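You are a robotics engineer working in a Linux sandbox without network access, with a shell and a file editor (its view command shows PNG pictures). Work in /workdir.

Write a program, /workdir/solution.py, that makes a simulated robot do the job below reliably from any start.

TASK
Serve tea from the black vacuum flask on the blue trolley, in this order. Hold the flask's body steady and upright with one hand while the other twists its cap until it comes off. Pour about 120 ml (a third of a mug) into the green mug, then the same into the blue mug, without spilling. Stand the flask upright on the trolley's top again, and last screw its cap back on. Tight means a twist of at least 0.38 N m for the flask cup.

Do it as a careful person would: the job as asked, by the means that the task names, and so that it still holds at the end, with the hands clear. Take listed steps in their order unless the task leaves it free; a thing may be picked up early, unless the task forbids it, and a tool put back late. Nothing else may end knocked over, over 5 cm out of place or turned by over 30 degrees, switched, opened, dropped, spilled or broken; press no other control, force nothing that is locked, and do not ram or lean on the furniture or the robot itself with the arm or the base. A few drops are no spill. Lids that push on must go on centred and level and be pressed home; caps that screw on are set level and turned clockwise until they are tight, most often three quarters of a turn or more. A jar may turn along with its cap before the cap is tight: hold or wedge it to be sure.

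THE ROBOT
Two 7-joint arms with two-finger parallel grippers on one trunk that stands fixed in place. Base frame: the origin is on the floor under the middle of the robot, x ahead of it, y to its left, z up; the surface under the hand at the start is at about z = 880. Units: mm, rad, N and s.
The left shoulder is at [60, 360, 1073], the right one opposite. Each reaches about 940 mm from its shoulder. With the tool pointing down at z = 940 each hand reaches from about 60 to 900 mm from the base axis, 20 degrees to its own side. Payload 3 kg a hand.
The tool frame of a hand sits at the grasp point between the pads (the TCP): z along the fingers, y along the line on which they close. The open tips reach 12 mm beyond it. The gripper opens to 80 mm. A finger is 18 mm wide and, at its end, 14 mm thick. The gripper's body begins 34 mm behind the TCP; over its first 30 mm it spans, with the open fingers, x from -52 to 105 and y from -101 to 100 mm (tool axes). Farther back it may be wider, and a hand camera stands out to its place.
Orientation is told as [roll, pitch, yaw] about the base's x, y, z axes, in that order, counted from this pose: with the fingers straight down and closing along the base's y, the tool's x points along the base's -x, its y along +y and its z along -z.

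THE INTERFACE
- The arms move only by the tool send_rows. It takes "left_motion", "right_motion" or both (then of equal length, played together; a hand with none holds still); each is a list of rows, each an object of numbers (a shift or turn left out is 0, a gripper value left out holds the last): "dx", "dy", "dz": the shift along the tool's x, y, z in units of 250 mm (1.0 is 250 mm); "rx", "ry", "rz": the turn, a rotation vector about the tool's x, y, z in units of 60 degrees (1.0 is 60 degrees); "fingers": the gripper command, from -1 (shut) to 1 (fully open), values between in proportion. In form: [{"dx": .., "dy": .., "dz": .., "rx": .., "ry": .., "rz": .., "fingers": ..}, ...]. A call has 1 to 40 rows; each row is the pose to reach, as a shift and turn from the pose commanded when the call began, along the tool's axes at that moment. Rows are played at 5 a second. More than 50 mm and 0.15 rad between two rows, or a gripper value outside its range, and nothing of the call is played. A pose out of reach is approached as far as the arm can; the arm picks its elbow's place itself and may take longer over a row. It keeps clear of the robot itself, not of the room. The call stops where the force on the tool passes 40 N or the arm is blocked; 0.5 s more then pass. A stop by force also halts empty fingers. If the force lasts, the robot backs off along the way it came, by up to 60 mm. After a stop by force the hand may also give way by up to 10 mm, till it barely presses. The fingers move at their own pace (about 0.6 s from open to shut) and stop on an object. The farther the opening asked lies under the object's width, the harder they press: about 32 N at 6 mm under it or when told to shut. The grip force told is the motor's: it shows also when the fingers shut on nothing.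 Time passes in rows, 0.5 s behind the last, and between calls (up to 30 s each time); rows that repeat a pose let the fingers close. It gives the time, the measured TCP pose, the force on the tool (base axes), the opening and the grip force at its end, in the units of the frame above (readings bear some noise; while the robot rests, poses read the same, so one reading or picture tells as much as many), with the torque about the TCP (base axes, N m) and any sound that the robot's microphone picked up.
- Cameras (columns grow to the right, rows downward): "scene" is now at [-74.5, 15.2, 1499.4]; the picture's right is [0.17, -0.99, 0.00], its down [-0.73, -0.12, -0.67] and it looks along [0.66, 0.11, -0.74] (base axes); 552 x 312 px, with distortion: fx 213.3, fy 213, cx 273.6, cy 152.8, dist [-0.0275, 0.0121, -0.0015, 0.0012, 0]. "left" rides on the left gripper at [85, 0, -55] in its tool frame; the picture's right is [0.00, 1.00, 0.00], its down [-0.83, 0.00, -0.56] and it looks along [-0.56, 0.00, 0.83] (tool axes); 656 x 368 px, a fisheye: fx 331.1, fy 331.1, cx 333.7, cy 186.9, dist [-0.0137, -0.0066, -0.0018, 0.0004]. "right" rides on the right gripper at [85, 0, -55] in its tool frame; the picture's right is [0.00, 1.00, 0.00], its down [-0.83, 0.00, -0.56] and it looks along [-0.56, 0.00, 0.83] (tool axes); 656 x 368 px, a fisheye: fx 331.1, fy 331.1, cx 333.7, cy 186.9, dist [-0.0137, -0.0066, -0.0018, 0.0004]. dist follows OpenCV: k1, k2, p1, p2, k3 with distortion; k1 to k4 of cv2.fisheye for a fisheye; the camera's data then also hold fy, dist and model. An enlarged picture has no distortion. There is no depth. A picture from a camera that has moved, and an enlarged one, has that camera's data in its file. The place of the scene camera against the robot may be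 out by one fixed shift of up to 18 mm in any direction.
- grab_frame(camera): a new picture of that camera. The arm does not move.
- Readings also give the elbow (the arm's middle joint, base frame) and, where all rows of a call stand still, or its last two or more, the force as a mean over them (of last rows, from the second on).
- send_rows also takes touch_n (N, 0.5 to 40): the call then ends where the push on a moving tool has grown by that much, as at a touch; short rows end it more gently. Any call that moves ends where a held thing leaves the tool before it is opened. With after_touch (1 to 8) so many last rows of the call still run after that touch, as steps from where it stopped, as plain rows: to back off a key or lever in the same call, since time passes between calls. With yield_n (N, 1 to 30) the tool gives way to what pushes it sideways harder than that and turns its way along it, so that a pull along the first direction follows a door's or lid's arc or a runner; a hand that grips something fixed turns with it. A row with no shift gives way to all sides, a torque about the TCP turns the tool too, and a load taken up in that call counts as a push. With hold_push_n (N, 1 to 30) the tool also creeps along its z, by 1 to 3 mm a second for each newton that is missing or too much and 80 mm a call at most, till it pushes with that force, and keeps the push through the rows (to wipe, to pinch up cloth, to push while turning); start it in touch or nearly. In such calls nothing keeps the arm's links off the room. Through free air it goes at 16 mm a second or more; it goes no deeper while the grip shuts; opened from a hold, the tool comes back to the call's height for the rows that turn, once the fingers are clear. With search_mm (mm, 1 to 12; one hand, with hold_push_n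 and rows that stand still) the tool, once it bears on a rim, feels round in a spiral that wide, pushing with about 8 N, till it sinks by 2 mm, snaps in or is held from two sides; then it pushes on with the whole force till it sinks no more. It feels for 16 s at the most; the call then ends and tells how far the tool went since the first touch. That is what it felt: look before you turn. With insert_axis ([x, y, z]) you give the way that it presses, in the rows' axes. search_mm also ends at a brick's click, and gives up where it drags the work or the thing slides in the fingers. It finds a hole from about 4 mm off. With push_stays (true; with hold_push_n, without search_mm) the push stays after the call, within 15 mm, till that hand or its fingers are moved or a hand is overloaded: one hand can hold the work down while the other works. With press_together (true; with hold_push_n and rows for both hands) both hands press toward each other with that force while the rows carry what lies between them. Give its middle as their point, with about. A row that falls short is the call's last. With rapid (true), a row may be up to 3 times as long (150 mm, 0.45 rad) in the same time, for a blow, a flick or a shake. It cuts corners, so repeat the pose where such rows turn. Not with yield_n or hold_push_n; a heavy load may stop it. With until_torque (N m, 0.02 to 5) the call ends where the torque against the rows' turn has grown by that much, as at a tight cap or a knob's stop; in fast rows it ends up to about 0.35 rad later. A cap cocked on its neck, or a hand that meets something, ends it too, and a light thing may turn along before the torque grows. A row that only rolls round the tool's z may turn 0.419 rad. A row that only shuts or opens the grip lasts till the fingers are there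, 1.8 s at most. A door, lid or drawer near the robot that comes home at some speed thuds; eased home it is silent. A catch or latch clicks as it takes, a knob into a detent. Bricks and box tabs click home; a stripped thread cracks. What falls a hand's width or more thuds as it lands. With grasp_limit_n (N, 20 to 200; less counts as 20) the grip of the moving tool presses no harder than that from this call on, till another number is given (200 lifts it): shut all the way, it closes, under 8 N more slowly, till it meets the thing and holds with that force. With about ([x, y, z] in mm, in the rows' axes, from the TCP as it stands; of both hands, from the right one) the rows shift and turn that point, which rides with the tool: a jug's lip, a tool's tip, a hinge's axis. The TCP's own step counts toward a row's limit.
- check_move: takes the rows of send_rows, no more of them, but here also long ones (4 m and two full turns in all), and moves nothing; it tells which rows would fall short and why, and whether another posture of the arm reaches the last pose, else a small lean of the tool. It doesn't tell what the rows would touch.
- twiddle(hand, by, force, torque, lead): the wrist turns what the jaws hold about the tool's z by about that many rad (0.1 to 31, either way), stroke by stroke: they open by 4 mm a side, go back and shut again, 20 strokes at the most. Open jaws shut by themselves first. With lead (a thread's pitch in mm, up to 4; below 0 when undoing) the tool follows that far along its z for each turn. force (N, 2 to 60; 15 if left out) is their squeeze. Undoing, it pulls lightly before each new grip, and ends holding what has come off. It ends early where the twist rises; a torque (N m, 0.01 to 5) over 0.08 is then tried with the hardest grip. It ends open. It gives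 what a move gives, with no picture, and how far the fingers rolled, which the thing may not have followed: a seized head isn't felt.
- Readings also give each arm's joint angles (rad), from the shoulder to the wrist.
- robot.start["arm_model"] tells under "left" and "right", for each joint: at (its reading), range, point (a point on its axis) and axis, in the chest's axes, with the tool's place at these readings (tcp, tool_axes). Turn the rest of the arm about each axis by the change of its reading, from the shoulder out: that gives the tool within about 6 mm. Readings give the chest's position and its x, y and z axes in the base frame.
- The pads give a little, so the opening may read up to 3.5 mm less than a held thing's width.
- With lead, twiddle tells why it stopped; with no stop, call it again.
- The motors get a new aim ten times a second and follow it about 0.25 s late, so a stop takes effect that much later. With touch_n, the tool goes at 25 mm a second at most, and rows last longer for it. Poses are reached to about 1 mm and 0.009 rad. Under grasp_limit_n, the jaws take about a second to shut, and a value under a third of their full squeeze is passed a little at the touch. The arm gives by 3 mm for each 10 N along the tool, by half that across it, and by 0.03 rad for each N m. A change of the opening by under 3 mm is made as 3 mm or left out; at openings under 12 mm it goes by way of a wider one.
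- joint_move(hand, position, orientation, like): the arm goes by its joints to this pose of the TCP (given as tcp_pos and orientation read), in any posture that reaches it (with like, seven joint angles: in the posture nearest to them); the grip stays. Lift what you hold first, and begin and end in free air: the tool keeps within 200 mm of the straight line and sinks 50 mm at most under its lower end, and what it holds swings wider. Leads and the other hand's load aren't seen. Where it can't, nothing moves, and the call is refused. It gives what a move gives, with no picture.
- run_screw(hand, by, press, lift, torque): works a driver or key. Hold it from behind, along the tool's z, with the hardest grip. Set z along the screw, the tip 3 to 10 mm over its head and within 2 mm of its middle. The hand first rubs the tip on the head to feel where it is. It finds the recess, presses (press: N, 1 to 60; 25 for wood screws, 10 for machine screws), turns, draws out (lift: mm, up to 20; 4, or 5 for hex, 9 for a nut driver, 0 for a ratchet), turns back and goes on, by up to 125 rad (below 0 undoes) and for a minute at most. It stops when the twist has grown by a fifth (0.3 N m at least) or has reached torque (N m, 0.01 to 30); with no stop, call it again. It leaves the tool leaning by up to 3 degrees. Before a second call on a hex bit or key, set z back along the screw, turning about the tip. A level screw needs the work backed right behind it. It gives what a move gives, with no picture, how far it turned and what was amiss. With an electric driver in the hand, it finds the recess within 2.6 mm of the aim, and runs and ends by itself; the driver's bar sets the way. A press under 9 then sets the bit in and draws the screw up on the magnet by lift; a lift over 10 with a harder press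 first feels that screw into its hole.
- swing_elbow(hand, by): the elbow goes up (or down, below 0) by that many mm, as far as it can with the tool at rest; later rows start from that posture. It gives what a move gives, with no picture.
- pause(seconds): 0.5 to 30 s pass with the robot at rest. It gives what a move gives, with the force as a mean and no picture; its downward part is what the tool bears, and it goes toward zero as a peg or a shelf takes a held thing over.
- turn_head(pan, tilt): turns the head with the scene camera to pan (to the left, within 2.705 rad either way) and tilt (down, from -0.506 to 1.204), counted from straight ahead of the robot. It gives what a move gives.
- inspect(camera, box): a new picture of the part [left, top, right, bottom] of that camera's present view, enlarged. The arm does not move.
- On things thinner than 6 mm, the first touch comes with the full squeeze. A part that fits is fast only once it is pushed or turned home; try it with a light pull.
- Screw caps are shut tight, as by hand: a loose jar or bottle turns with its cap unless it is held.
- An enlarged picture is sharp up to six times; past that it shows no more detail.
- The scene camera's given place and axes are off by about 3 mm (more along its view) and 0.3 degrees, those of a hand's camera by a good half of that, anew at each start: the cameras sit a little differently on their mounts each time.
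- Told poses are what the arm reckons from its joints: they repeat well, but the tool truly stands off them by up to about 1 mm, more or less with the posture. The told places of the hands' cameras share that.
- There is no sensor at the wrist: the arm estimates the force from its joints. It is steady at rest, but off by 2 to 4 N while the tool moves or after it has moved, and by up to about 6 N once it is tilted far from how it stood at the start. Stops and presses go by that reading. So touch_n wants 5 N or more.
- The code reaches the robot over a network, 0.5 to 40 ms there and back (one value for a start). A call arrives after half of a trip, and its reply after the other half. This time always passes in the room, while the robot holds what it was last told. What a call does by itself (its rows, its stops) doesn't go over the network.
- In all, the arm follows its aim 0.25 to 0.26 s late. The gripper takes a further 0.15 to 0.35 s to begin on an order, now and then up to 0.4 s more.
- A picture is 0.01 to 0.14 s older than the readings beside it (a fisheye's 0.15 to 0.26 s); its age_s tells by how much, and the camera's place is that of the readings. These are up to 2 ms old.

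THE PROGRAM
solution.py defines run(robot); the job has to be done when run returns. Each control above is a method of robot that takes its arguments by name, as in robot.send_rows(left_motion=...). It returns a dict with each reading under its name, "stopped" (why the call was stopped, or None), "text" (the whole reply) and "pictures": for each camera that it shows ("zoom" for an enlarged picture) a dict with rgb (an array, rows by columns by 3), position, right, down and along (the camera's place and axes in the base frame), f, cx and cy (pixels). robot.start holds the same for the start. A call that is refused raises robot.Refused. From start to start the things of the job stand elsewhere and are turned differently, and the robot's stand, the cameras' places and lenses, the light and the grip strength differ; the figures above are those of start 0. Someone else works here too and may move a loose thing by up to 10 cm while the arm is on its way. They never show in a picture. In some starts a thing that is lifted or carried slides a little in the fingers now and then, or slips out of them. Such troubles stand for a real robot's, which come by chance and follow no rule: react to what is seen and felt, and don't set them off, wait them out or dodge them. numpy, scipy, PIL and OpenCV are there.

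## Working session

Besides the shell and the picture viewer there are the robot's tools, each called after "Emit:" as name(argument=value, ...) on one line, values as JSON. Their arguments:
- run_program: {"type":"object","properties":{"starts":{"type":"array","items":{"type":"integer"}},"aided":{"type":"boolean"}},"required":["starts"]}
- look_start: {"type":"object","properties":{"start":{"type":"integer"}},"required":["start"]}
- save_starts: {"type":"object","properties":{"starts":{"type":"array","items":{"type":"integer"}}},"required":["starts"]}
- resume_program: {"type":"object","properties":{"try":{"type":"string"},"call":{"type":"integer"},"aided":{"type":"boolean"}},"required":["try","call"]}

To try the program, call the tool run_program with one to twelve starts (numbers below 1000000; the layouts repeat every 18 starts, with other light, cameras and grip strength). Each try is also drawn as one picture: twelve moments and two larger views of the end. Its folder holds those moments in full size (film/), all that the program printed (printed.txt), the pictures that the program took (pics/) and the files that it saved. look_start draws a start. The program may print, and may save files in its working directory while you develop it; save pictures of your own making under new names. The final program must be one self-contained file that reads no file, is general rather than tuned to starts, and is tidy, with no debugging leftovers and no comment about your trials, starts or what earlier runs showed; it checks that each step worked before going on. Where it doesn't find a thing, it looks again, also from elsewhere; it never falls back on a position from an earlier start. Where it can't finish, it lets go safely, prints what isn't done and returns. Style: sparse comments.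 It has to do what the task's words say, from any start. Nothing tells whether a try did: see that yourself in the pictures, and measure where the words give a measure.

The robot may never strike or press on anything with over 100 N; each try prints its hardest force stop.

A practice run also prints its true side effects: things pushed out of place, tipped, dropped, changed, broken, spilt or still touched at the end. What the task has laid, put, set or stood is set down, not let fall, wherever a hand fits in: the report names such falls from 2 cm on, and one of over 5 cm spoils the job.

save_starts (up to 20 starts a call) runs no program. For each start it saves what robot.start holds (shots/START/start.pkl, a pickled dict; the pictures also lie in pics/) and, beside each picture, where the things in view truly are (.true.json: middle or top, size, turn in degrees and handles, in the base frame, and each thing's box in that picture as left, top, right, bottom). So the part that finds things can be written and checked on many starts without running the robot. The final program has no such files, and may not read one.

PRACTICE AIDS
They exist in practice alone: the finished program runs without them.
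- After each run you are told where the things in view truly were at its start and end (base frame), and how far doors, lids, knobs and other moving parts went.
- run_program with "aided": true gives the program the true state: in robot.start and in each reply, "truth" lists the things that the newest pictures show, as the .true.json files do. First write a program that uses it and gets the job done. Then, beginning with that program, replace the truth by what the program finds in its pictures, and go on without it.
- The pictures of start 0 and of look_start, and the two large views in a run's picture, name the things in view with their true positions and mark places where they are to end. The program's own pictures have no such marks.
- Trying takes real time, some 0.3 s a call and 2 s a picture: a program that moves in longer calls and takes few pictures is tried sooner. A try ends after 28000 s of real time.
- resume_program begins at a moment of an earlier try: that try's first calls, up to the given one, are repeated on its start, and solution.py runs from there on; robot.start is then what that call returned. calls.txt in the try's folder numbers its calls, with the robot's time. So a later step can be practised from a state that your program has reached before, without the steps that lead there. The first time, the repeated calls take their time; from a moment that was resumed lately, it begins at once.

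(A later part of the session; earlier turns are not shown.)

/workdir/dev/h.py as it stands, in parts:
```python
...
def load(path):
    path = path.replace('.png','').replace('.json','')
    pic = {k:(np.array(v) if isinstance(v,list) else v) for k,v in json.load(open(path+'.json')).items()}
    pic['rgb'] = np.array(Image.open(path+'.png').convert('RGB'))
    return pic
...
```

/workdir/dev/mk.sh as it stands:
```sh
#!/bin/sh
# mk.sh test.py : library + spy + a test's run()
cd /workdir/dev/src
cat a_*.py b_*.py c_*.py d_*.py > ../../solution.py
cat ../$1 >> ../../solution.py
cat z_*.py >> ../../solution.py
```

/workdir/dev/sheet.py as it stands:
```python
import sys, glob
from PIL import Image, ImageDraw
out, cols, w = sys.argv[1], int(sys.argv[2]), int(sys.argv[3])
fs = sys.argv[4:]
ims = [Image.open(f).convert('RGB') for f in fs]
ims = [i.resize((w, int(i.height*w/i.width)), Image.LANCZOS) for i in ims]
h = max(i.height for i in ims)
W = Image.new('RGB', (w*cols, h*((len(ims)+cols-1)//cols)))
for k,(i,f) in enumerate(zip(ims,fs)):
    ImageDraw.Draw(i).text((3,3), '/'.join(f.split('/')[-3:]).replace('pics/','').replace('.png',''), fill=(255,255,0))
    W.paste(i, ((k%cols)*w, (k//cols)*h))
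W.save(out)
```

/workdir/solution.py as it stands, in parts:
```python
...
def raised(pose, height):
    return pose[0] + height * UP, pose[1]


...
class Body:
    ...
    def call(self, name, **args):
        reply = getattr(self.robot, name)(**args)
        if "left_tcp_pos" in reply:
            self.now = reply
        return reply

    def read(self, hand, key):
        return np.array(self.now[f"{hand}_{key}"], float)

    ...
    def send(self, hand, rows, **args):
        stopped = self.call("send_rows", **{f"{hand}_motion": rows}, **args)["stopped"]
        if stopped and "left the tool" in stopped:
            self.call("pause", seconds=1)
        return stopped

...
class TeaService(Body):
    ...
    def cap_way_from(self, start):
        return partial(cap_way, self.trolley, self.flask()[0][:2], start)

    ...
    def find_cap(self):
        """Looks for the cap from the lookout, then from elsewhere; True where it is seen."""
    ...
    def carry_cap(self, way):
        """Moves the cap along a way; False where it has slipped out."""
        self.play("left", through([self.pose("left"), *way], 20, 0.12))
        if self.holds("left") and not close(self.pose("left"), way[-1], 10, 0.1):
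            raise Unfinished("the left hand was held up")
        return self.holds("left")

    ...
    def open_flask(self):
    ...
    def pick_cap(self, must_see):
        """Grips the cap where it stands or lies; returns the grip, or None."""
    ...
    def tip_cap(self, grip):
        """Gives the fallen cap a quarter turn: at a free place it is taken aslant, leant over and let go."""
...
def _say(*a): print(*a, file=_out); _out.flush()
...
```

```bash
cd /workdir; grep -n "> fetch_cap" -A 60 runs/026_start40/dev.txt | cut -c1-170 | tail -45; grep -n "> seat_cap" -A 45 runs/026_start24/dev.txt | cut -c1-170 | head -60
python3 - <<'E'
import pickle, numpy as np
for s in (40, 24):
    L = pickle.load(open(f'/workdir/runs/026_start{s}/log.pkl','rb'))
    for r in L[-22:]:
        print(r['n'], r['call'], r['t'], r['left_joint angles'][6], r['left_wrist_torque'], r['right_wrist_torque'], r['left_tcp_pos'], r['left_wrist_force'], (r.get('stopped') or '')[:50])
E
```

```text
139:#366 t=239.3 > fetch_cap
140-#366 t=239.3 > find_cap
141-   #369 t=241.8 mugs_in = {green: [370.59 106.53 965.19], blue: [688.7  -36.55 965.19]}
142-   #370 t=241.8 cap_in = ([548.    29.6  917.49], [0. 0. 1.])
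143-      guess [546.    31.   917.49] [0.74] scores [0.65 0.47 0.42 0.42 0.43 0.46]
144-   #370 t=241.8 find_cap = True
145-#370 t=241.8 > azimuth_for_cap
146-   #370 t=241.8 azimuth_for_cap = 2.09
147-#370 t=241.8 > pick_cap
148-#370 t=241.8 > azimuth_for_cap
149-   #370 t=241.8 azimuth_for_cap = 2.09
150-   #375 t=247.7 cap_in = ([549.2   29.   917.49], [0. 0. 1.])
151-      guess [548.    29.6  921.99] [] scores [0.65 0.53 0.43 0.43 0.46 0.53]
152-      #378 t=254.1 HELD flask cup [-0.3  -0.32  8.1 ] tilt 0 at [549.  29. 915.] open 70.7 force 27.1
153-   #378 t=254.1 pick_cap = ([549.2   29.   922.99], ..)
154-#379 t=261.4 > seat_cap
155-      #383 send_rows t=269.2 STOP stopped in row 22 (left hand): the force on the tool changed by as much as was asked; the commanded pose now lies on the
156-#383 t=269.2 > grip_on_neck
157-      #386 t=273.1 HELD flask cup [ 0.45 -0.35  7.9 ] tilt 0 at [ 346. -175. 1106.] open 70.7 force 27.2
158-   #386 t=273.1 grip_on_neck = True
159-   #386 t=273.1 seat_cap = True
160-#386 t=273.1 > twist_on
161-#389 t=286.2 > grip_on_neck
162-      #391 t=288.7 HELD flask cup [-0.4   0.35  8.1 ] tilt 0 at [ 346. -174. 1103.] open 70.7 force 27.4
163-   #391 t=288.7 grip_on_neck = True
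164-      #392 send_rows t=293.6 STOP stopped in row 20 (left hand): the torque grew by the amount asked; the commanded pose is now the measured one
165-      #400 t=300.8 HELD vacuum flask [3.77 0.28 7.31] tilt 0 at [ 346. -174. 1002.] open 71.4 force 23.5
166-   #401 t=301.8 twist_on = True
167-#401 t=301.8 > clear_left
168-#404 t=305.1 > clear_right
169-   #409 t=311.6 flask_ahead = [ 345.91 -171.27  885.58]
165:#362 t=266.3 > seat_cap
166-      #366 send_rows t=272.4 STOP stopped in row 10 (left hand): the force on the tool changed by as much as was asked; the commanded pose now lies on the
167-      #367 send_rows t=283.7 STOP stopped in row 5 (left hand): it sank and bears again, or is held from two sides; the commanded pose is now the measured
168-      #367 TEXT the left tool went since the first touch: [1.6, 2.3, -19.7]
169-#367 t=283.7 > lift_off_neck
170-#367 t=283.7 > lift_cap
171-   #370 t=286.7 cap_hangs_low = False
172-   #370 t=286.7 lift_cap = True
173-   #371 t=288.6 seat_cap = False
174:#371 t=288.6 > seat_cap
175-      #375 send_rows t=294.4 STOP stopped in row 9 (left hand): the force on the tool changed by as much as was asked; the commanded pose now lies on the 
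176-      #376 send_rows t=302.8 STOP stopped in row 5 (left hand): it sank and bears again, or is held from two sides; the commanded pose is now the measured
177-      #376 TEXT the left tool went since the first touch: [-1.2, 1.0, -49.0]
178-#376 t=302.8 > grip_on_neck
179-      #379 t=306.9 HELD flask cup [ 0.81 -0.27  6.2 ] tilt 0 at [ 413. -174. 1106.] open 72.0 force 27.4
180-   #379 t=306.9 grip_on_neck = True
181-   #379 t=306.9 seat_cap = True
182-#379 t=306.9 > twist_on
183-#382 t=320.1 > grip_on_neck
184-      #384 t=322.7 HELD flask cup [-0.14 -0.97  5.79] tilt 0 at [ 413. -174. 1103.] open 72.5 force 28.5
185-   #384 t=322.7 grip_on_neck = True
186-      #385 send_rows t=325.0 STOP stopped in row 5 (left hand): the torque grew by the amount asked; the commanded pose is now the measured one
187-#397 t=337.0 > grip_on_neck
188-      #399 t=339.6 HELD flask cup [ 0.71 -0.86  6.6 ] tilt 0 at [ 413. -174. 1102.] open 71.4 force 27.8
189-   #399 t=339.6 grip_on_neck = True
190-      #400 send_rows t=342.2 STOP stopped in row 10 (left hand): the torque grew by the amount asked; the commanded pose is now the measured one
191-   #405 t=346.9 twist_on = True
192-#405 t=346.9 > clear_left
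193-#408 t=350.7 > clear_right
194-   #413 t=357.6 flask_ahead = [ 412.75 -171.39  884.08]
387 send_rows 282.2 -2.761 [-0.17, 0.22, -0.05] [-0.07, -0.53, 0.24] [346.0, -174.5, 1111.4] [1.8, -3.3, 3.4] 
388 send_rows 283.5 -2.758 [0.11, 0.22, -0.06] [-0.04, -0.51, 0.27] [346.2, -174.5, 1111.2] [2.0, -1.3, 3.1] 
389 send_rows 286.2 1.274 [0.09, 0.27, 0.0] [-0.02, -0.42, 0.38] [346.2, -174.3, 1111.0] [2.1, -0.4, 2.6] 
390 send_rows 286.9 1.267 [0.05, 0.18, 0.02] [0.0, -0.45, 0.38] [345.2, -173.9, 1111.0] [1.8, -0.3, 2.5] 
391 send_rows 288.7 1.262 [-0.02, 0.1, 0.03] [0.01, -0.52, 0.42] [345.7, -174.4, 1111.1] [0.5, 0.5, 1.8] 
392 send_rows 293.6 -0.623 [-0.07, 0.05, -0.33] [-0.03, -0.63, 0.73] [345.8, -174.4, 1110.0] [0.1, 1.5, 2.9] stopped in row 20 (left hand): the torque grew by 
393 send_rows 294.5 -0.665 [-0.01, 0.12, 0.37] [-0.29, -0.63, 0.13] [346.3, -174.3, 1110.0] [0.9, -1.1, 1.7] 
394 send_rows 295.4 -0.728 [-0.13, 0.26, 0.45] [-0.29, -0.62, 0.0] [346.3, -174.2, 1109.9] [0.6, 0.1, 1.8] 
395 send_rows 296.3 -0.787 [-0.1, 0.16, 0.46] [-0.29, -0.66, -0.03] [346.3, -174.2, 1109.9] [0.1, 0.4, 2.5] 
396 send_rows 297.2 -0.848 [0.03, 0.24, 0.63] [-0.26, -0.64, -0.1] [346.6, -174.4, 1109.5] [1.0, -1.4, 3.2] 
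397 send_rows 298.1 -0.909 [0.02, 0.26, 0.6] [-0.26, -0.67, -0.09] [346.6, -174.4, 1109.5] [0.8, -1.3, 2.4] 
398 send_rows 299.0 -0.969 [-0.14, 0.19, 0.66] [-0.25, -0.63, -0.11] [346.6, -174.4, 1109.5] [0.4, 0.3, 3.6] 
399 send_rows 299.9 -1.031 [-0.15, 0.25, 0.56] [-0.08, -0.58, -0.11] [346.8, -174.6, 1109.5] [1.1, 2.8, 2.1] 
400 send_rows 300.8 -1.094 [-0.01, 0.21, 0.55] [-0.13, -0.56, -0.16] [346.8, -174.2, 1109.6] [0.3, 2.7, 1.9] 
401 send_rows 301.8 -1.143 [-0.16, 0.15, 0.92] [-0.14, -0.69, -0.66] [346.5, -174.1, 1109.7] [3.1, 2.2, 2.1] 
402 send_rows 302.9 -1.175 [-0.05, 0.35, 0.01] [-0.04, -0.51, 0.37] [346.4, -175.0, 1109.8] [2.5, 0.2, 1.2] 
403 send_rows 304.2 -1.183 [0.07, 0.24, -0.09] [-0.03, -0.52, 0.36] [346.0, -174.4, 1155.2] [2.5, -0.7, 0.9] 
404 send_rows 305.1 -1.189 [-0.02, 0.35, -0.08] [-0.24, -0.74, 0.55] [287.3, -140.1, 1190.3] [3.3, -0.1, 2.0] 
405 send_rows 306.2 -1.189 [0.07, 0.36, -0.06] [-0.21, -0.6, 0.34] [287.3, -140.4, 1190.7] [3.1, -0.7, 2.5] 
406 send_rows 308.9 -1.189 [0.07, 0.36, -0.07] [-0.12, -0.38, 0.47] [287.3, -140.4, 1190.7] [3.1, -0.7, 2.7] 
407 pause 309.9 -1.189 [0.06, 0.37, -0.08] [-0.05, -0.34, 0.51] [287.3, -140.5, 1190.7] [3.2, -0.7, 2.7] 
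409 send_rows 311.6 -1.189 [-0.21, 0.28, -0.09] [-0.13, -0.56, 0.14] [287.1, -140.4, 1190.7] [2.5, 2.2, 2.8] 
391 send_rows 330.6 0.396 [0.15, 0.1, -0.19] [-0.06, 0.23, -0.17] [412.3, -173.4, 1108.3] [1.0, -0.2, 1.7] 
392 send_rows 331.5 0.337 [0.15, 0.26, 0.0] [-0.4, 0.06, -0.25] [412.4, -173.5, 1108.1] [3.1, -0.8, 3.2] 
393 send_rows 332.5 0.278 [0.08, 0.0, -0.1] [-0.05, 0.29, -0.05] [412.3, -173.5, 1108.1] [0.1, -2.0, 1.5] 
394 send_rows 333.4 0.216 [0.2, 0.07, 0.01] [-0.34, 0.14, -0.18] [412.3, -173.6, 1108.1] [1.6, -1.9, 1.2] 
395 send_rows 334.4 0.152 [0.08, -0.09, -0.13] [-0.07, 0.19, -0.03] [412.2, -173.6, 1108.0] [0.0, -3.5, 2.4] 
396 send_rows 335.7 0.152 [0.15, -0.05, -0.09] [-0.2, 0.18, -0.14] [412.2, -173.6, 1108.0] [0.0, -3.1, 2.4] 
397 send_rows 337.0 1.283 [0.24, 0.08, 0.1] [-0.18, 0.18, -0.14] [412.3, -173.9, 1109.1] [2.5, -2.7, 2.9] 
398 send_rows 337.8 1.278 [0.18, -0.14, 0.01] [-0.24, 0.18, -0.1] [413.1, -173.5, 1108.5] [0.5, -2.4, 4.2] 
399 send_rows 339.6 1.276 [0.1, 0.16, -0.08] [-0.13, 0.25, 0.01] [413.5, -173.0, 1108.6] [2.3, 0.1, 1.8] 
400 send_rows 342.2 0.365 [0.26, 0.05, -0.44] [0.01, 0.23, 0.35] [412.8, -173.9, 1108.1] [-0.5, -2.2, 2.4] stopped in row 10 (left hand): the torque grew by 
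401 send_rows 343.1 0.328 [0.09, -0.07, 0.41] [0.07, 0.11, -0.63] [413.2, -173.7, 1108.1] [-0.1, -1.3, 0.5] 
402 send_rows 344.1 0.267 [0.18, -0.04, 0.4] [-0.21, -0.01, -0.66] [413.2, -173.8, 1108.0] [-0.3, -2.2, 0.3] 
403 send_rows 345.0 0.208 [0.12, 0.09, 0.46] [-0.09, 0.05, -0.77] [413.2, -173.8, 1108.0] [-0.2, -1.1, 0.0] 
404 send_rows 346.0 0.148 [0.22, -0.08, 0.55] [-0.16, 0.08, -0.74] [413.1, -173.9, 1108.0] [1.0, -1.2, 3.3] 
405 send_rows 346.9 0.094 [0.0, 0.05, 0.93] [0.08, 0.01, -1.04] [413.2, -173.8, 1107.9] [0.6, -1.0, 1.0] 
406 send_rows 348.4 0.065 [0.04, -0.08, -0.1] [-0.16, -0.05, 0.0] [413.2, -173.7, 1107.9] [-0.4, -1.1, 1.2] 
407 send_rows 349.8 0.063 [0.01, 0.08, -0.18] [-0.17, -0.06, -0.03] [413.2, -174.2, 1153.6] [0.4, -1.6, 0.1] 
408 send_rows 350.7 0.077 [0.29, 0.04, -0.1] [-0.06, 0.03, 0.01] [352.7, -138.9, 1188.7] [-0.4, -2.8, 1.3] 
409 send_rows 352.0 0.077 [0.05, 0.02, -0.17] [-0.02, -0.01, -0.01] [353.2, -139.0, 1188.6] [0.5, -0.9, 1.0] 
410 send_rows 354.8 0.077 [0.03, 0.05, -0.19] [-0.25, 0.03, -0.06] [353.2, -138.9, 1188.6] [0.7, -0.8, 1.1] 
411 pause 355.8 0.077 [0.05, 0.03, -0.17] [-0.23, 0.01, -0.08] [353.2, -139.0, 1188.6] [0.5, -1.0, 1.1] 
413 send_rows 357.6 0.077 [0.11, -0.12, -0.07] [-0.34, -0.05, -0.12] [353.5, -139.1, 1188.8] [-0.2, -1.4, 0.6] 
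```

```bash
cd /workdir/dev; cat > e12.py <<'E'


def run(robot):
    mode = int(round(sum(robot.start["left_tcp_pos"]) * 10)) % 4
    print('mode', mode, ['lying', 'mouth up', 'dropped low', 'dropped beside neck'][mode])
    job = TeaService(robot)
    job.open_flask()
    grip = job.pick_cap(True)
    if mode < 2:
        job.tip_cap(grip)
        if mode == 1:
            job.find_cap()
            grip = job.pick_cap(True)
            if grip:
                job.trolley.cap_axis = -job.trolley.cap_axis
                job.tip_cap(grip)
    else:
        way = job.cap_way_from(None)(grip)[::-1]
        high = [k for k, p in enumerate(way) if p[0][2] > job.trolley.top + 200][0]
        job.carry_cap(way[:high - 1] + [raised(way[high - 2], 50)] if mode == 2 else way[:high + 1])
        job.send("left", [{"rx": 0.1, "ry": 0.1}, {"rx": 0.2, "ry": 0.2}])
        job.grip("left", False)
    job.call("pause", seconds=2)
    _say('======== RECOVERY')
    for action in (job.close_flask, job.clear_left, job.clear_right):
        try:
            action()
        except Unfinished as why:
            print(action.__name__, 'Unfinished', why)
E
./mk.sh e12.py; python3 -c "import ast; ast.parse(open('/workdir/solution.py').read())"
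```

```text
(no output)
```

Emit:
run_program(starts=[0,1,2,4,5,7,9,10,11,12,13,15], aided=true)

```text
start 0: the program ran to its end; ended at 222 s after 147 calls; force stops 0; side effects: none; picture: runs/027_start0/film.png
truly, at the start (base frame, mm): vacuum flask middle [475.0, -66.0, 1002.0], turned -3.0 degrees; enamel mug middle [492.0, 143.0, 923.0], turned -106.0 degrees; enamel mug middle [735.0, 83.0, 923.0], turned 1.0 degrees; hoist trolley top top [650.0, -20.0, 883.0], turned 90.0 degrees; flask cup middle [475.0, -66.0, 1102.0], turned -3.0 degrees
truly, at the end (base frame, mm): vacuum flask middle [441.0, -169.0, 1002.0], turned -17.0 degrees; enamel mug middle [492.0, 143.0, 923.0], turned -106.0 degrees; enamel mug middle [735.0, 83.0, 923.0], turned 1.0 degrees; hoist trolley top top [650.0, -20.0, 883.0], turned 90.0 degrees; flask cup middle [441.0, -169.0, 1102.0], turned 98.0 degrees
mode 2 dropped low
Cap: turned 367 degrees, up to 0.71 N m

start 1: the program ran to its end; ended at 389 s after 243 calls; force stops 0; side effects: none; picture: runs/027_start1/film.png
truly, at the start (base frame, mm): vacuum flask middle [463.0, -77.0, 1002.0], turned 34.0 degrees; enamel mug middle [386.0, 125.0, 923.0], turned -122.0 degrees; enamel mug middle [610.0, 123.0, 923.0], turned -64.0 degrees; hoist trolley top top [600.0, -20.0, 883.0], turned 90.0 degrees; flask cup middle [463.0, -77.0, 1102.0], turned 34.0 degrees
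truly, at the end (base frame, mm): vacuum flask middle [462.0, -79.0, 1002.0], turned 35.0 degrees; enamel mug middle [386.0, 125.0, 923.0], turned -122.0 degrees; enamel mug middle [610.0, 123.0, 923.0], turned -64.0 degrees; hoist trolley top top [600.0, -20.0, 883.0], turned 90.0 degrees; flask cup middle [462.0, -79.0, 1102.0], turned 92.0 degrees
truly, parts that move: hoist trolley top drawer slides from 0 (shut) to 396 (open) mm: 0 at the start, 0 to 0 on the way, 0 at the end
mode 1 mouth up
Cap: turned 361 degrees, up to 1.19 N m

start 2: the program ran to its end; ended at 386 s after 235 calls; force stops 0; side effects: none; picture: runs/027_start2/film.png
truly, at the start (base frame, mm): vacuum flask middle [377.0, -89.0, 1002.0], turned -31.0 degrees; enamel mug middle [547.0, 7.0, 923.0], turned 28.0 degrees; enamel mug middle [512.0, -194.0, 923.0], turned -78.0 degrees; hoist trolley top top [550.0, -70.0, 883.0], turned 90.0 degrees; flask cup middle [377.0, -89.0, 1102.0], turned -31.0 degrees
truly, at the end (base frame, mm): vacuum flask middle [377.0, -89.0, 1002.0], turned -33.0 degrees; enamel mug middle [547.0, 7.0, 923.0], turned 28.0 degrees; enamel mug middle [512.0, -194.0, 923.0], turned -78.0 degrees; hoist trolley top top [550.0, -70.0, 883.0], turned 90.0 degrees; flask cup middle [377.0, -89.0, 1102.0], turned 148.0 degrees
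mode 1 mouth up
Cap: turned 361 degrees, up to 0.60 N m

start 4: the program ran to its end; ended at 236 s after 148 calls; force stops 0; side effects: none; picture: runs/027_start4/film.png
truly, at the start (base frame, mm): vacuum flask middle [350.0, -212.0, 1002.0], turned 28.0 degrees; enamel mug middle [371.0, 120.0, 923.0], turned 85.0 degrees; enamel mug middle [679.0, -34.0, 923.0], turned 152.0 degrees; hoist trolley top top [550.0, -20.0, 883.0], turned 90.0 degrees; flask cup middle [350.0, -212.0, 1102.0], turned 28.0 degrees
truly, at the end (base frame, mm): vacuum flask middle [349.0, -211.0, 1002.0], turned 28.0 degrees; enamel mug middle [371.0, 120.0, 923.0], turned 85.0 degrees; enamel mug middle [679.0, -34.0, 923.0], turned 152.0 degrees; hoist trolley top top [550.0, -20.0, 883.0], turned 90.0 degrees; flask cup middle [349.0, -211.0, 1102.0], turned -139.0 degrees
mode 0 lying
Cap: turned 348 degrees, up to 0.68 N m

start 5: the program ran to its end; ended at 190 s after 116 calls; force stops 0; side effects: none; picture: runs/027_start5/film.png
truly, at the start (base frame, mm): vacuum flask middle [396.0, -183.0, 1002.0], turned 63.0 degrees; enamel mug middle [510.0, 123.0, 923.0], turned 42.0 degrees; enamel mug middle [746.0, -16.0, 923.0], turned 139.0 degrees; hoist trolley top top [650.0, -20.0, 883.0], turned 90.0 degrees; flask cup middle [396.0, -183.0, 1102.0], turned 63.0 degrees
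truly, at the end (base frame, mm): vacuum flask middle [396.0, -182.0, 1002.0], turned 60.0 degrees; enamel mug middle [510.0, 123.0, 923.0], turned 42.0 degrees; enamel mug middle [746.0, -16.0, 923.0], turned 139.0 degrees; hoist trolley top top [650.0, -20.0, 883.0], turned 90.0 degrees; flask cup middle [396.0, -182.0, 1102.0], turned -131.0 degrees
mode 2 dropped low
Cap: turned 354 degrees, up to 0.61 N m

start 7: the program ran to its end; ended at 207 s after 156 calls; force stops 0; side effects: hoist flask/cap on the floor; hoist flask/cap was dropped, not set down; picture: runs/027_start7/film.png
truly, at the start (base frame, mm): vacuum flask middle [623.0, -39.0, 1002.0], turned -144.0 degrees; enamel mug middle [476.0, 17.0, 923.0], turned -94.0 degrees; enamel mug middle [723.0, 133.0, 923.0], turned -40.0 degrees; hoist trolley top top [600.0, -20.0, 883.0], turned 90.0 degrees; flask cup middle [623.0, -39.0, 1102.0], turned -144.0 degrees
truly, at the end (base frame, mm): vacuum flask middle [390.0, -167.0, 1002.0], turned -143.0 degrees; enamel mug middle [476.0, 17.0, 923.0], turned -94.0 degrees; enamel mug middle [723.0, 133.0, 923.0], turned -40.0 degrees; hoist trolley top top [600.0, -20.0, 883.0], turned 90.0 degrees
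mode 2 dropped low
close_flask Unfinished the cap was not found or could not be gripped

start 9: the program ran to its end; ended at 267 s after 147 calls; force stops 0; side effects: none; picture: runs/027_start9/film.png
truly, at the start (base frame, mm): vacuum flask middle [432.0, -56.0, 1002.0], turned 25.0 degrees; enamel mug middle [687.0, 109.0, 923.0], turned -39.0 degrees; enamel mug middle [722.0, -116.0, 923.0], turned -139.0 degrees; hoist trolley top top [650.0, -20.0, 883.0], turned 90.0 degrees; flask cup middle [432.0, -56.0, 1102.0], turned 25.0 degrees
truly, at the end (base frame, mm): vacuum flask middle [432.0, -57.0, 1002.0], turned 23.0 degrees; enamel mug middle [687.0, 109.0, 923.0], turned -39.0 degrees; enamel mug middle [722.0, -116.0, 923.0], turned -139.0 degrees; hoist trolley top top [650.0, -20.0, 883.0], turned 90.0 degrees; flask cup middle [432.0, -57.0, 1102.0], turned -68.0 degrees
mode 0 lying
Cap: turned 346 degrees, up to 0.59 N m

start 10: the program ran to its end; ended at 175 s after 146 calls; force stops 0; side effects: none; picture: runs/027_start10/film.png
truly, at the start (base frame, mm): vacuum flask middle [538.0, -221.0, 1002.0], turned 152.0 degrees; enamel mug middle [555.0, 77.0, 923.0], turned 3.0 degrees; enamel mug middle [699.0, -56.0, 923.0], turned -10.0 degrees; hoist trolley top top [600.0, -70.0, 883.0], turned 90.0 degrees; flask cup middle [538.0, -221.0, 1102.0], turned 152.0 degrees
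truly, at the end (base frame, mm): vacuum flask middle [550.0, -156.0, 1002.0], turned 149.0 degrees; enamel mug middle [555.0, 77.0, 923.0], turned 3.0 degrees; enamel mug middle [699.0, -56.0, 923.0], turned -10.0 degrees; hoist trolley top top [600.0, -70.0, 883.0], turned 90.0 degrees; flask cup middle [435.0, -156.0, 914.0], turned 127.0 degrees
mode 3 dropped beside neck
close_flask Unfinished the cap was not found or could not be gripped

start 11: the program ran to its end; ended at 162 s after 120 calls; force stops 0; side effects: none; picture: runs/027_start11/film.png
truly, at the start (base frame, mm): vacuum flask middle [337.0, -176.0, 1002.0], turned -72.0 degrees; enamel mug middle [425.0, 61.0, 923.0], turned 167.0 degrees; enamel mug middle [582.0, 163.0, 923.0], turned 11.0 degrees; hoist trolley top top [600.0, 30.0, 883.0], turned 90.0 degrees; flask cup middle [337.0, -176.0, 1102.0], turned -72.0 degrees
truly, at the end (base frame, mm): vacuum flask middle [389.0, -120.0, 1002.0], turned -103.0 degrees; enamel mug middle [425.0, 61.0, 923.0], turned 167.0 degrees; enamel mug middle [582.0, 163.0, 923.0], turned 11.0 degrees; flask cup middle [570.0, 59.0, 919.0], turned 45.0 degrees
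mode 3 dropped beside neck
close_flask Unfinished the cap was not found or could not be gripped

start 12: the program ran to its end; ended at 266 s after 123 calls; force stops 0; side effects: none; picture: runs/027_start12/film.png
truly, at the start (base frame, mm): vacuum flask middle [501.0, -172.0, 1002.0], turned -107.0 degrees; enamel mug middle [552.0, 89.0, 923.0], turned 79.0 degrees; enamel mug middle [876.0, 93.0, 923.0], turned -148.0 degrees; hoist trolley top top [650.0, -20.0, 883.0], turned 90.0 degrees; flask cup middle [501.0, -172.0, 1102.0], turned -107.0 degrees
truly, at the end (base frame, mm): vacuum flask middle [503.0, -170.0, 1002.0], turned -111.0 degrees; enamel mug middle [552.0, 89.0, 923.0], turned 79.0 degrees; enamel mug middle [876.0, 93.0, 923.0], turned -148.0 degrees; hoist trolley top top [650.0, -20.0, 883.0], turned 90.0 degrees; flask cup middle [503.0, -170.0, 1102.0], turned 0.0 degrees
mode 0 lying
Cap: turned 342 degrees, up to 0.65 N m

start 13: the program ran to its end; ended at 277 s after 150 calls; force stops 0; side effects: none; picture: runs/027_start13/film.png
truly, at the start (base frame, mm): vacuum flask middle [556.0, -123.0, 1002.0], turned 86.0 degrees; enamel mug middle [379.0, 114.0, 923.0], turned -44.0 degrees; enamel mug middle [719.0, 205.0, 923.0], turned -169.0 degrees; hoist trolley top top [600.0, 30.0, 883.0], turned 90.0 degrees; flask cup middle [556.0, -123.0, 1102.0], turned 86.0 degrees
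truly, at the end (base frame, mm): vacuum flask middle [556.0, -122.0, 1002.0], turned 87.0 degrees; enamel mug middle [379.0, 114.0, 923.0], turned -44.0 degrees; enamel mug middle [719.0, 205.0, 923.0], turned -169.0 degrees; hoist trolley top top [600.0, 30.0, 883.0], turned 90.0 degrees; flask cup middle [556.0, -122.0, 1102.0], turned 95.0 degrees
truly, parts that move: hoist trolley top drawer slides from 0 (shut) to 396 (open) mm: 0 at the start, 0 to 0 on the way, 0 at the end
mode 0 lying
Cap: turned 341 degrees, up to 0.65 N m

start 15: the program crashed; ended at 86 s after 60 calls; force stops 0; side effects: hoist flask is still touched; picture: runs/027_start15/film.png
truly, at the start (base frame, mm): vacuum flask middle [467.0, -102.0, 1002.0], turned -168.0 degrees; enamel mug middle [509.0, 17.0, 923.0], turned -171.0 degrees; enamel mug middle [668.0, -48.0, 923.0], turned -179.0 degrees; hoist trolley top top [650.0, -20.0, 883.0], turned 90.0 degrees; flask cup middle [467.0, -102.0, 1102.0], turned -168.0 degrees
truly, at the end (base frame, mm): vacuum flask middle [467.0, -102.0, 1002.0], turned -167.0 degrees; enamel mug middle [509.0, 17.0, 923.0], turned -171.0 degrees; enamel mug middle [668.0, -48.0, 923.0], turned -179.0 degrees; hoist trolley top top [650.0, -20.0, 883.0], turned 90.0 degrees; flask cup middle [426.0, 118.0, 914.0], turned -128.0 degrees
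mode 1 mouth up
Traceback (most recent call last):
  File "solution.py", line 1685, in run
    try: _run(spy)
         ~~~~^^^^^
  File "solution.py", line 1577, in run
    job.tip_cap(grip)
    ~~~~~~~~~~~^^^^^^
  File "solution.py", line 1652, in g
    try: r = f(*a, **k)
             ~^^^^^^^^^
  File "solution.py", line 1350, in tip_cap
    place = plan_cap_place(*self.planner("left"), grip[0][:2], self.cap_way_from(grip), self.right_side(),
                                                  ~~~~^^^
TypeError: 'NoneType' object is not subscriptable
```

```bash
cd /workdir; echo ==15; tail -32 runs/027_start15/dev.txt | head -18 | cut -c1-190; for s in 10 11; do echo == $s; grep -A 90 "RECOVERY" runs/027_start$s/dev.txt | grep -v "MOVED\|mugs_in" | cut -c1-190; done
```

```text
==15
   #44 t=54.5 grip_on_neck = True
#47 t=60.3 > lift_off_neck
#47 t=60.3 > lift_cap
   #50 t=63.7 cap_hangs_low = False
   #50 t=63.7 lift_cap = True
#51 t=65.7 > lower_cap
      #53 send_rows t=76.4 STOP stopped in row 8 (left hand): the force on the tool changed by as much as was asked; the commanded pose now lies on the 
   #54 t=77.7 lower_cap = True
#54 t=77.7 > find_cap
   #59 t=85.2 mugs_in = {green: [524.08  23.76 962.55], blue: [681.77 -41.88 962.55]}
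   #60 t=85.2 cap_in = ([ 532.4  -155.4   919.35], [ 1.    0.   -0.05])
      guess [ 530.   -151.    919.35] [0.5] scores [0.4  0.36 0.48 0.37 0.45 0.36]
   #60 t=85.2 find_cap = True
#60 t=85.2 > pick_cap
#60 t=85.2 > azimuth_for_cap
#60 t=85.2 > tip_cap
#60 ! tip_cap TypeError("'NoneType' object is not subscriptable")
Traceback (most recent call last):
== 10
======== RECOVERY
#96 t=131.2 > fetch_cap
#96 t=131.2 > find_cap
   #102 t=138.1 cap_in = ([ 434.4  -153.    916.21], [-0. -0. -1.])
      guess [ 429.   -157.    916.21] [0.72] scores [0.55 0.64 0.51 0.48 0.55 0.43]
   #102 t=138.1 find_cap = True
#102 t=138.1 > azimuth_for_cap
#102 t=138.1 > make_room
#103 t=140.6 > stand_flask
   #106 t=141.6 cap_in = ([ 433.8  -153.    916.21], [-0. -0. -1.])
      guess [ 429.   -157.    916.21] [0.76] scores [0.56 0.66 0.52 0.48 0.55 0.47]
   #107 t=141.6 plan_stand = None
   #107 t=141.6 plan_stand = ([ 550.   -156.    884.71], ..)
#107 t=141.6 > carry
      #117 t=149.4 HELD vacuum flask [5.1 0.  6.1] tilt 0 at [ 533. -171. 1091.] open 72.4 force 36.2
   #125 t=153.3 carry = True
   #128 t=154.3 cap_in = ([ 430.4  -158.2   916.21], [-0. -0. -1.])
      guess [ 429.   -192.    920.71] [0.69] scores [0.55 0.44 0.41 0.42 0.41 0.44]
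#128 t=154.3 > put_down
      #131 send_rows t=158.4 STOP stopped in row 6 (right hand): the force on the tool changed by as much as was asked; the commanded pose now lies on the
      #132 send_rows t=159.4 STOP stopped in row 2 (right hand): the force on the tool changed by as much as was asked; the commanded pose now lies on the
#133 t=160.5 > close_on_flask
      #137 t=164.1 HELD vacuum flask [3.1  0.17 5.3 ] tilt 0 at [ 550. -156. 1002.] open 72.4 force 36.7
   #137 t=164.1 close_on_flask = True
   #137 t=164.1 make_room = True
#137 t=164.1 > find_cap
   #141 t=165.8 cap_in = ([ 435.   -152.6   916.21], [-0. -0. -1.])
      guess [ 429.   -182.    920.71] [0.71] scores [0.51 0.62 0.52 0.41 0.54 0.5 ]
   #141 t=165.8 find_cap = True
#141 t=165.8 > azimuth_for_cap
#141 t=165.8 > make_room
   #141 t=165.8 make_room = False
#141 ! fetch_cap Unfinished('the cap was not found or could not be gripped')
#141 t=165.8 > clear_left
#141 t=165.8 > clear_right
== 11
======== RECOVERY
#74 t=119.5 > fetch_cap
#74 t=119.5 > find_cap
   #80 t=126.6 cap_in = ([570.8   60.2  921.73], [ 0.73 -0.68  0.05])
      guess [584.    49.   921.73] [0.57] scores [0.36 0.4  0.41 0.52 0.4  0.47]
   #80 t=126.6 find_cap = True
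#80 t=126.6 > azimuth_for_cap
#80 t=126.6 > make_room
#81 t=128.9 > stand_flask
   #84 t=129.9 cap_in = ([572.2   60.2  921.73], [ 0.71 -0.71  0.05])
      guess [569.    59.   921.73] [0.56] scores [0.4  0.4  0.41 0.53 0.39 0.49]
   #85 t=129.9 flask_in_hand = ([ 0.   -0.34  4.81], [-1.   -0.01 -0.  ])
   #85 t=129.9 plan_stand = None
   #85 t=129.9 plan_stand = ([ 390.   -120.    885.73], ..)
#85 t=129.9 > carry
   #99 t=140.8 carry = True
   #102 t=141.8 cap_in = ([572.    59.   921.73], [ 0.73 -0.68  0.05])
      guess [574.    59.   921.73] [0.59] scores [0.39 0.42 0.4  0.53 0.4  0.46]
#102 t=141.8 > put_down
      #105 send_rows t=146.1 STOP stopped in row 6 (right hand): the force on the tool changed by as much as was asked; the commanded pose now lies on the
      #106 send_rows t=147.1 STOP stopped in row 2 (right hand): the force on the tool changed by as much as was asked; the commanded pose now lies on the
#107 t=148.2 > close_on_flask
      #111 t=151.4 HELD vacuum flask [4.19 0.52 5.81] tilt 0 at [ 389. -120. 1002.] open 72.4 force 39.0
   #111 t=151.4 close_on_flask = True
   #111 t=151.4 make_room = True
#111 t=151.4 > find_cap
   #115 t=153.1 cap_in = ([572.    60.2  921.73], [ 0.73 -0.68  0.05])
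      guess [574.    59.   921.73] [0.53] scores [0.37 0.41 0.41 0.51 0.4  0.47]
   #115 t=153.1 find_cap = True
#115 t=153.1 > azimuth_for_cap
#115 t=153.1 > make_room
   #115 t=153.1 make_room = False
#115 ! fetch_cap Unfinished('the cap was not found or could not be gripped')
#115 t=153.1 > clear_left
#115 t=153.1 > clear_right
```

```bash
cd /workdir; echo == 7; grep -B12 -A 70 "RECOVERY" runs/027_start7/dev.txt | grep -v "mugs_in" | cut -c1-190 | head -70
python3 - <<'E'
import pickle, numpy as np
for s in (1,):
    L = pickle.load(open(f'/workdir/runs/027_start{s}/log.pkl','rb'))
    for r in L[-22:-6]:
        print(r['n'], r['call'], r['t'], r['left_joint angles'][6], r['left_wrist_torque'], r['right_wrist_torque'], r['left_tcp_pos'], r['left_wrist_force'], (r.get('stopped') or '')[:50])
E
```

```text
== 7
   #103 t=122.7 cap_in = ([368.6  136.4  915.53], [0. 0. 1.])
      guess [369.   139.   915.53] [0.47] scores [0.54 0.41 0.4  0.35 0.34 0.35]
   #103 t=122.7 find_cap = True
#103 t=122.7 > pick_cap
#103 t=122.7 > azimuth_for_cap
   #103 t=122.7 azimuth_for_cap = 2.36
   #108 t=129.6 cap_in = ([369.   135.2  915.53], [0. 0. 1.])
      guess [368.6  136.4  920.03] [] scores [0.67 0.53 0.45 0.42 0.45 0.48]
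      #111 t=136.5 HELD flask cup [0.25 0.02 7.4 ] tilt 0 at [368. 135. 914.] open 71.2 force 34.8
   #111 t=136.5 pick_cap = ([369.   135.2  921.03], ..)
      #114 TEXT heard: thud, thud
      #115 TEXT heard: thud, thud, thud
======== RECOVERY
#115 t=145.4 > fetch_cap
#115 t=145.4 > find_cap
   #121 t=151.0 cap_in = None
      guess [ 339.   -156.    920.03] [0.38] scores [0.17 0.18 0.24 0.3  0.26 0.29]
   #122 t=151.0 cap_in = None
      guess [799.   159.   920.03] [0.37] scores [0.23 0.23 0.31 0.27 0.33 0.23]
   #123 t=151.0 cap_in = None
      guess [ 339.   -106.    920.03] [0.36] scores [0.2  0.18 0.26 0.33 0.25 0.3 ]
   #123 t=151.0 plan_view = (0.70, ([ 260.13   43.84 1294.52], ..))
   #127 t=161.7 cap_in = None
      guess [754.   -66.   920.03] [0.48] scores [0.22 0.21 0.28 0.31 0.27 0.29]
   #128 t=161.7 cap_in = None
      guess [739.   -26.   920.03] [0.44] scores [0.18 0.17 0.2  0.2  0.28 0.24]
   #129 t=161.7 cap_in = None
      guess [ 749.   -156.    920.03] [0.42] scores [0.3  0.28 0.21 0.31 0.31 0.33]
   #130 t=171.0 plan_view = (-1.92, ([ 647.61  117.55 1294.52], ..))
   #134 t=173.4 cap_in = None
      guess [ 424.   -171.    920.03] [0.35] scores [0.39 0.38 0.43 0.32 0.4  0.31]
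   #135 t=173.4 cap_in = None
      guess [ 429.   -216.    920.03] [0.34] scores [0.4  0.41 0.38 0.35 0.34 0.41]
   #136 t=173.4 cap_in = None
      guess [ 809.   -116.    920.03] [0.3] scores [0.15 0.09 0.13 0.2  0.16 0.16]
   #137 t=179.4 plan_view = (0.17, ([ 229.03  110.52 1294.52], ..))
   #141 t=184.0 cap_in = None
      guess [754.   -56.   920.03] [0.53] scores [0.23 0.26 0.29 0.27 0.26 0.27]
   #142 t=184.0 cap_in = None
      guess [ 724.   -141.    920.03] [0.46] scores [0.19 0.2  0.22 0.26 0.25 0.29]
   #143 t=184.0 cap_in = None
      guess [ 439.   -116.    920.03] [0.46] scores [0.23 0.23 0.33 0.24 0.28 0.26]
   #144 t=192.0 plan_view = (-1.40, ([ 574.32  123.97 1294.52], ..))
   #148 t=194.2 cap_in = None
      guess [394.   -41.   920.03] [0.37] scores [0.25 0.26 0.27 0.3  0.29 0.35]
   #149 t=194.2 cap_in = None
      guess [454.   -61.   920.03] [0.35] scores [0.22 0.23 0.29 0.33 0.28 0.33]
   #150 t=194.2 cap_in = None
      guess [344.   -96.   920.03] [0.32] scores [0.25 0.26 0.26 0.34 0.32 0.34]
   #151 t=200.1 find_cap = False
#151 t=200.1 > make_room
   #151 t=200.1 make_room = False
#151 ! fetch_cap Unfinished('the cap was not found or could not be gripped')
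#151 t=200.1 > clear_left
#151 t=200.1 > clear_right
221 send_rows 359.4 0.754 [0.06, -0.11, -0.08] [-0.16, -0.13, -0.03] [463.1, -78.7, 1110.3] [0.4, -0.3, -1.5] 
222 send_rows 360.4 0.684 [0.01, 0.01, -0.19] [-0.43, -0.32, -0.08] [463.1, -78.7, 1110.3] [1.4, -1.7, 0.6] 
223 send_rows 361.3 0.623 [0.07, -0.19, -0.09] [-0.16, -0.18, 0.08] [463.1, -78.7, 1110.3] [1.0, -1.1, -0.5] 
224 send_rows 362.2 0.562 [0.22, -0.28, 0.01] [-0.42, -0.15, -0.03] [463.1, -78.7, 1110.2] [1.0, -0.5, -0.2] 
225 send_rows 363.5 0.564 [0.12, -0.26, -0.07] [-0.29, -0.23, -0.02] [463.1, -78.7, 1110.2] [1.1, -0.9, -0.6] 
226 send_rows 364.4 1.306 [0.05, -0.12, -0.01] [-0.29, -0.22, 0.0] [463.1, -78.5, 1110.3] [0.2, -0.7, -0.6] 
227 send_rows 365.2 1.295 [0.05, -0.08, -0.05] [-0.27, -0.23, -0.05] [463.1, -77.9, 1110.7] [0.9, -0.8, -1.2] 
228 send_rows 367.1 1.297 [0.02, -0.09, -0.05] [0.05, -0.21, 0.03] [463.3, -78.6, 1110.6] [1.7, -1.5, -0.8] 
229 send_rows 373.1 -1.421 [-0.26, 0.14, -0.47] [-0.15, -0.09, 0.51] [463.5, -78.5, 1109.0] [2.2, -0.9, 1.2] stopped in row 28 (left hand): the torque grew by 
230 send_rows 374.1 -1.459 [0.14, 0.02, 0.31] [-0.3, -0.13, -0.25] [463.8, -78.1, 1109.0] [2.4, -1.7, 0.5] 
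231 send_rows 374.9 -1.522 [0.04, -0.09, 0.35] [0.0, -0.06, -0.21] [463.8, -78.1, 1109.0] [1.6, -1.0, 1.8] 
232 send_rows 375.9 -1.576 [-0.09, -0.02, 0.55] [0.0, -0.06, -0.28] [463.8, -78.1, 1108.9] [1.9, -2.1, -0.3] 
233 send_rows 376.8 -1.637 [0.12, 0.0, 0.45] [0.01, -0.05, -0.36] [463.9, -78.2, 1108.9] [2.8, -2.0, 0.0] 
234 send_rows 377.7 -1.698 [-0.03, 0.31, 0.55] [-0.02, -0.13, -0.36] [463.9, -78.2, 1108.9] [4.0, -2.2, 0.0] 
235 send_rows 378.6 -1.745 [0.01, -0.03, 1.29] [-0.17, -0.1, -1.08] [464.1, -78.2, 1108.9] [1.8, -2.2, -0.6] 
236 send_rows 379.7 -1.778 [0.01, 0.1, 0.01] [-0.01, -0.14, 0.18] [463.6, -78.5, 1109.0] [2.2, -0.1, -1.5] 
```

```bash
cd /workdir; P=runs/027_start15/pics; ls $P | tail -8; python3 dev/sheet.py /tmp/s.png 2 760 $P/$(ls $P | grep left.png | tail -1) $P/$(ls $P | grep zoom.png | tail -1)
```

```text
032_right.json
032_right.png
059_left.json
059_left.png
071_left.json
071_left.png
072_zoom.json
072_zoom.png
```

View /tmp/s.png

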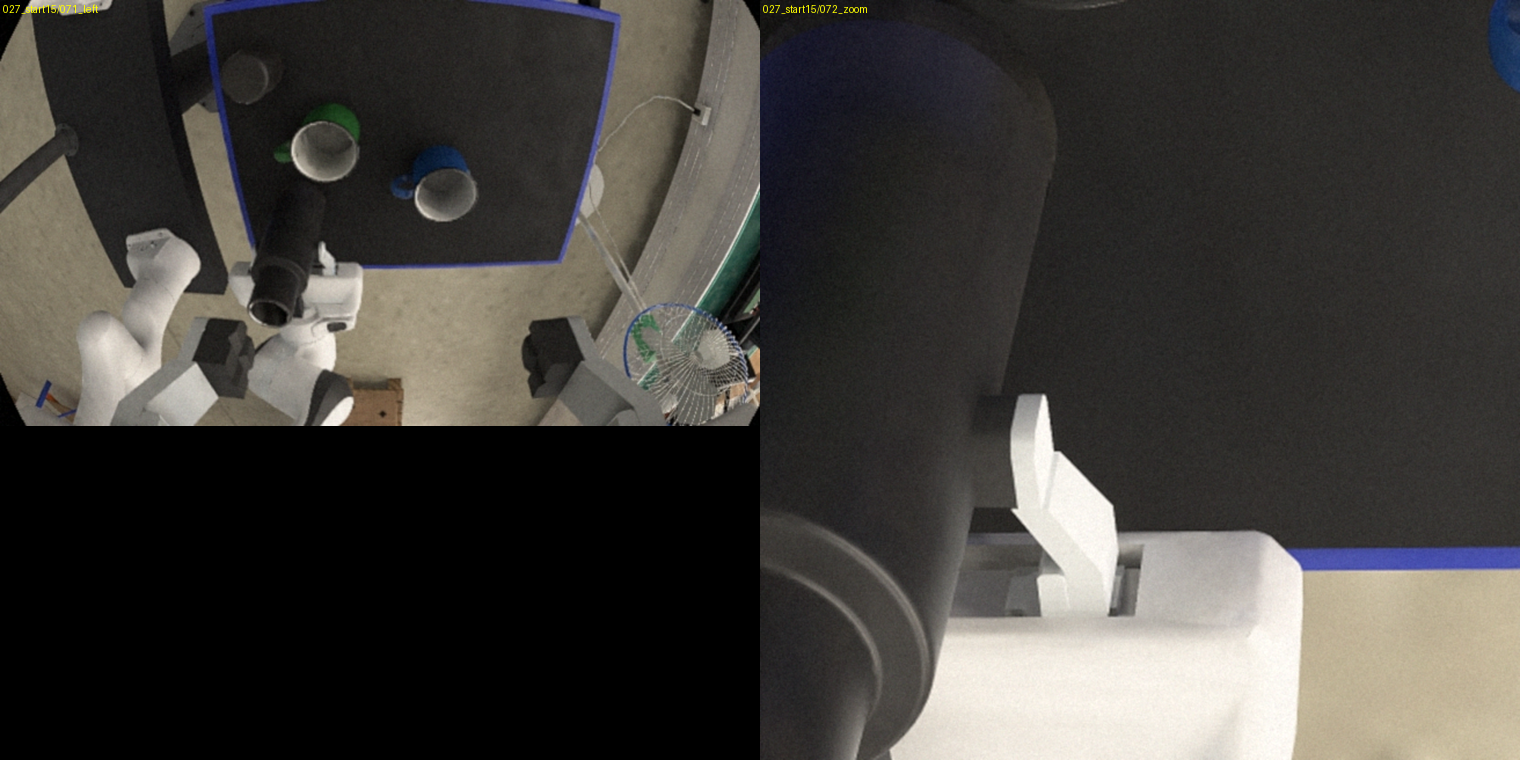

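```bash
cd /workdir; cat dev/h.py; head -5 runs/027_start15/calls.txt; grep -c inspect runs/027_start15/calls.txt; ls runs/027_start15/pics | grep -c zoom.png; tail -4 runs/027_start15/calls.txt; cat runs/027_start15/pics/072_zoom.json; python3 - <<'E'
import pickle
L = pickle.load(open('/workdir/runs/027_start15/log.pkl','rb'))
print([(r['n'], r['call']) for r in L[-6:]])
print(L[-1].get('truth'))
E
```

```text
import pickle, time, glob, json, os, sys
from PIL import Image, ImageDraw
HERE = os.path.dirname(os.path.abspath(__file__))
for f in sorted(glob.glob(HERE + '/src/[a-c]_*.py')): exec(open(f).read())
np.set_printoptions(precision=2, suppress=True, linewidth=220)
def from_rpy(rpy): return Rotation.from_euler("xyz", rpy).as_matrix() @ np.diag([-1., 1, -1])
def load(path):
    path = path.replace('.png','').replace('.json','')
    pic = {k:(np.array(v) if isinstance(v,list) else v) for k,v in json.load(open(path+'.json')).items()}
    pic['rgb'] = np.array(Image.open(path+'.png').convert('RGB'))
    return pic
def tool_of(r, h): return np.array(r[h + '_tcp_pos']), from_rpy(r[h + '_orientation'])
def log_of(run): return pickle.load(open(run + '/log.pkl', 'rb'))
def true_of(k):
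    T = json.load(open(f'{HERE}/../shots/{k%18}/pics/000_scene.true.json')); T = T if isinstance(T, list) else T['things']
    n = lambda s: [t for t in T if t['name'] == s]
    return np.array(n('hoist trolley top')[0]['top'][:2]), np.array(n('vacuum flask')[0]['centre'][:2]), [np.array(m['centre'][:2]) - 16*heading(np.radians(m['yaw']))[:2] for m in n('enamel mug')]
_sh = {}
def shift_of(run, h):
    if (run, h) not in _sh:
        r = log_of(run)[0]; tool = tool_of(r, h); pic = load(f'{run}/pics/000_{h}'); pic['position'] = placed(CAMERA, tool)
        _sh[run, h] = mount_shift(pic, tool, r[h + '_opening'])
    return _sh[run, h]
def hand_pic(run, f, h, L=None):
    """calibrated picture, with the reply whose pose fits it best"""
    L = L or log_of(run); pic = load(f)
    def e(r):
        t = tool_of(r, h); return np.linalg.norm((pic['position'] - t[0]) @ t[1] - CAMERA) + 100*np.linalg.norm(pic['along'] @ t[1] - [-0.5615, 0, 0.8275]) + 100*np.linalg.norm(pic['right'] @ t[1] - [0, 1, 0])
    r = min(L, key=e); tool = tool_of(r, h); pic['position'] = placed(CAMERA + shift_of(run, h), tool)
    return pic, r, tool
1 1.5 s turn_head
2 2.5 s pause
3 2.5 s grab_frame
4 4.0 s send_rows
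5 7.3 s send_rows
4
4
57 84.1 s send_rows
58 85.2 s pause
59 85.2 s grab_frame
60 86.3 s inspect
{"position": [603.5, 228.2, 1396.0], "right": [1.0, -0.0043, 0.0038], "down": [-0.0057, -0.8174, 0.5761], "along": [0.0008, -0.5761, -0.8174], "f": 2153.0, "cx": 601.0, "cy": 193.6, "age_s": 0.215}[(53, 'send_rows'), (54, 'send_rows'), (55, 'send_rows'), (56, 'send_rows'), (57, 'send_rows'), (58, 'pause')]
[{'name': 'vacuum flask', 'centre': [467.0, -102.0, 1002.0], 'size': [75.0, 75.0, 238.0], 'yaw': -167.0, 'tilt': 0, 'foot_top_z': [883.0, 1121.0]}, {'name': 'enamel mug', 'centre': [509.0, 17.0, 923.0], 'size': [118.0, 86.0, 80.0], 'yaw': -171.0, 'tilt': 0, 'foot_top_z': [883.0, 963.0], 'handles': [[453.0, 8.0, 934.0]]}, {'name': 'enamel mug', 'centre': [668.0, -48.0, 923.0], 'size': [118.0, 86.0, 80.0], 'yaw': -179.0, 'tilt': 0, 'foot_top_z': [883.0, 963.0], 'handles': [[611.0, -49.0, 934.0]]}, {'name': 'hoist trolley top', 'top': [650.0, -20.0, 883.0], 'size': [420.0, 540.0], 'yaw': 90.0}, {'name': 'flask cup', 'centre': [426.0, 118.0, 914.0], 'size': [73.0, 71.0, 63.0], 'yaw': -128.0, 'tilt': 0, 'foot_top_z': [883.0, 946.0]}]
```

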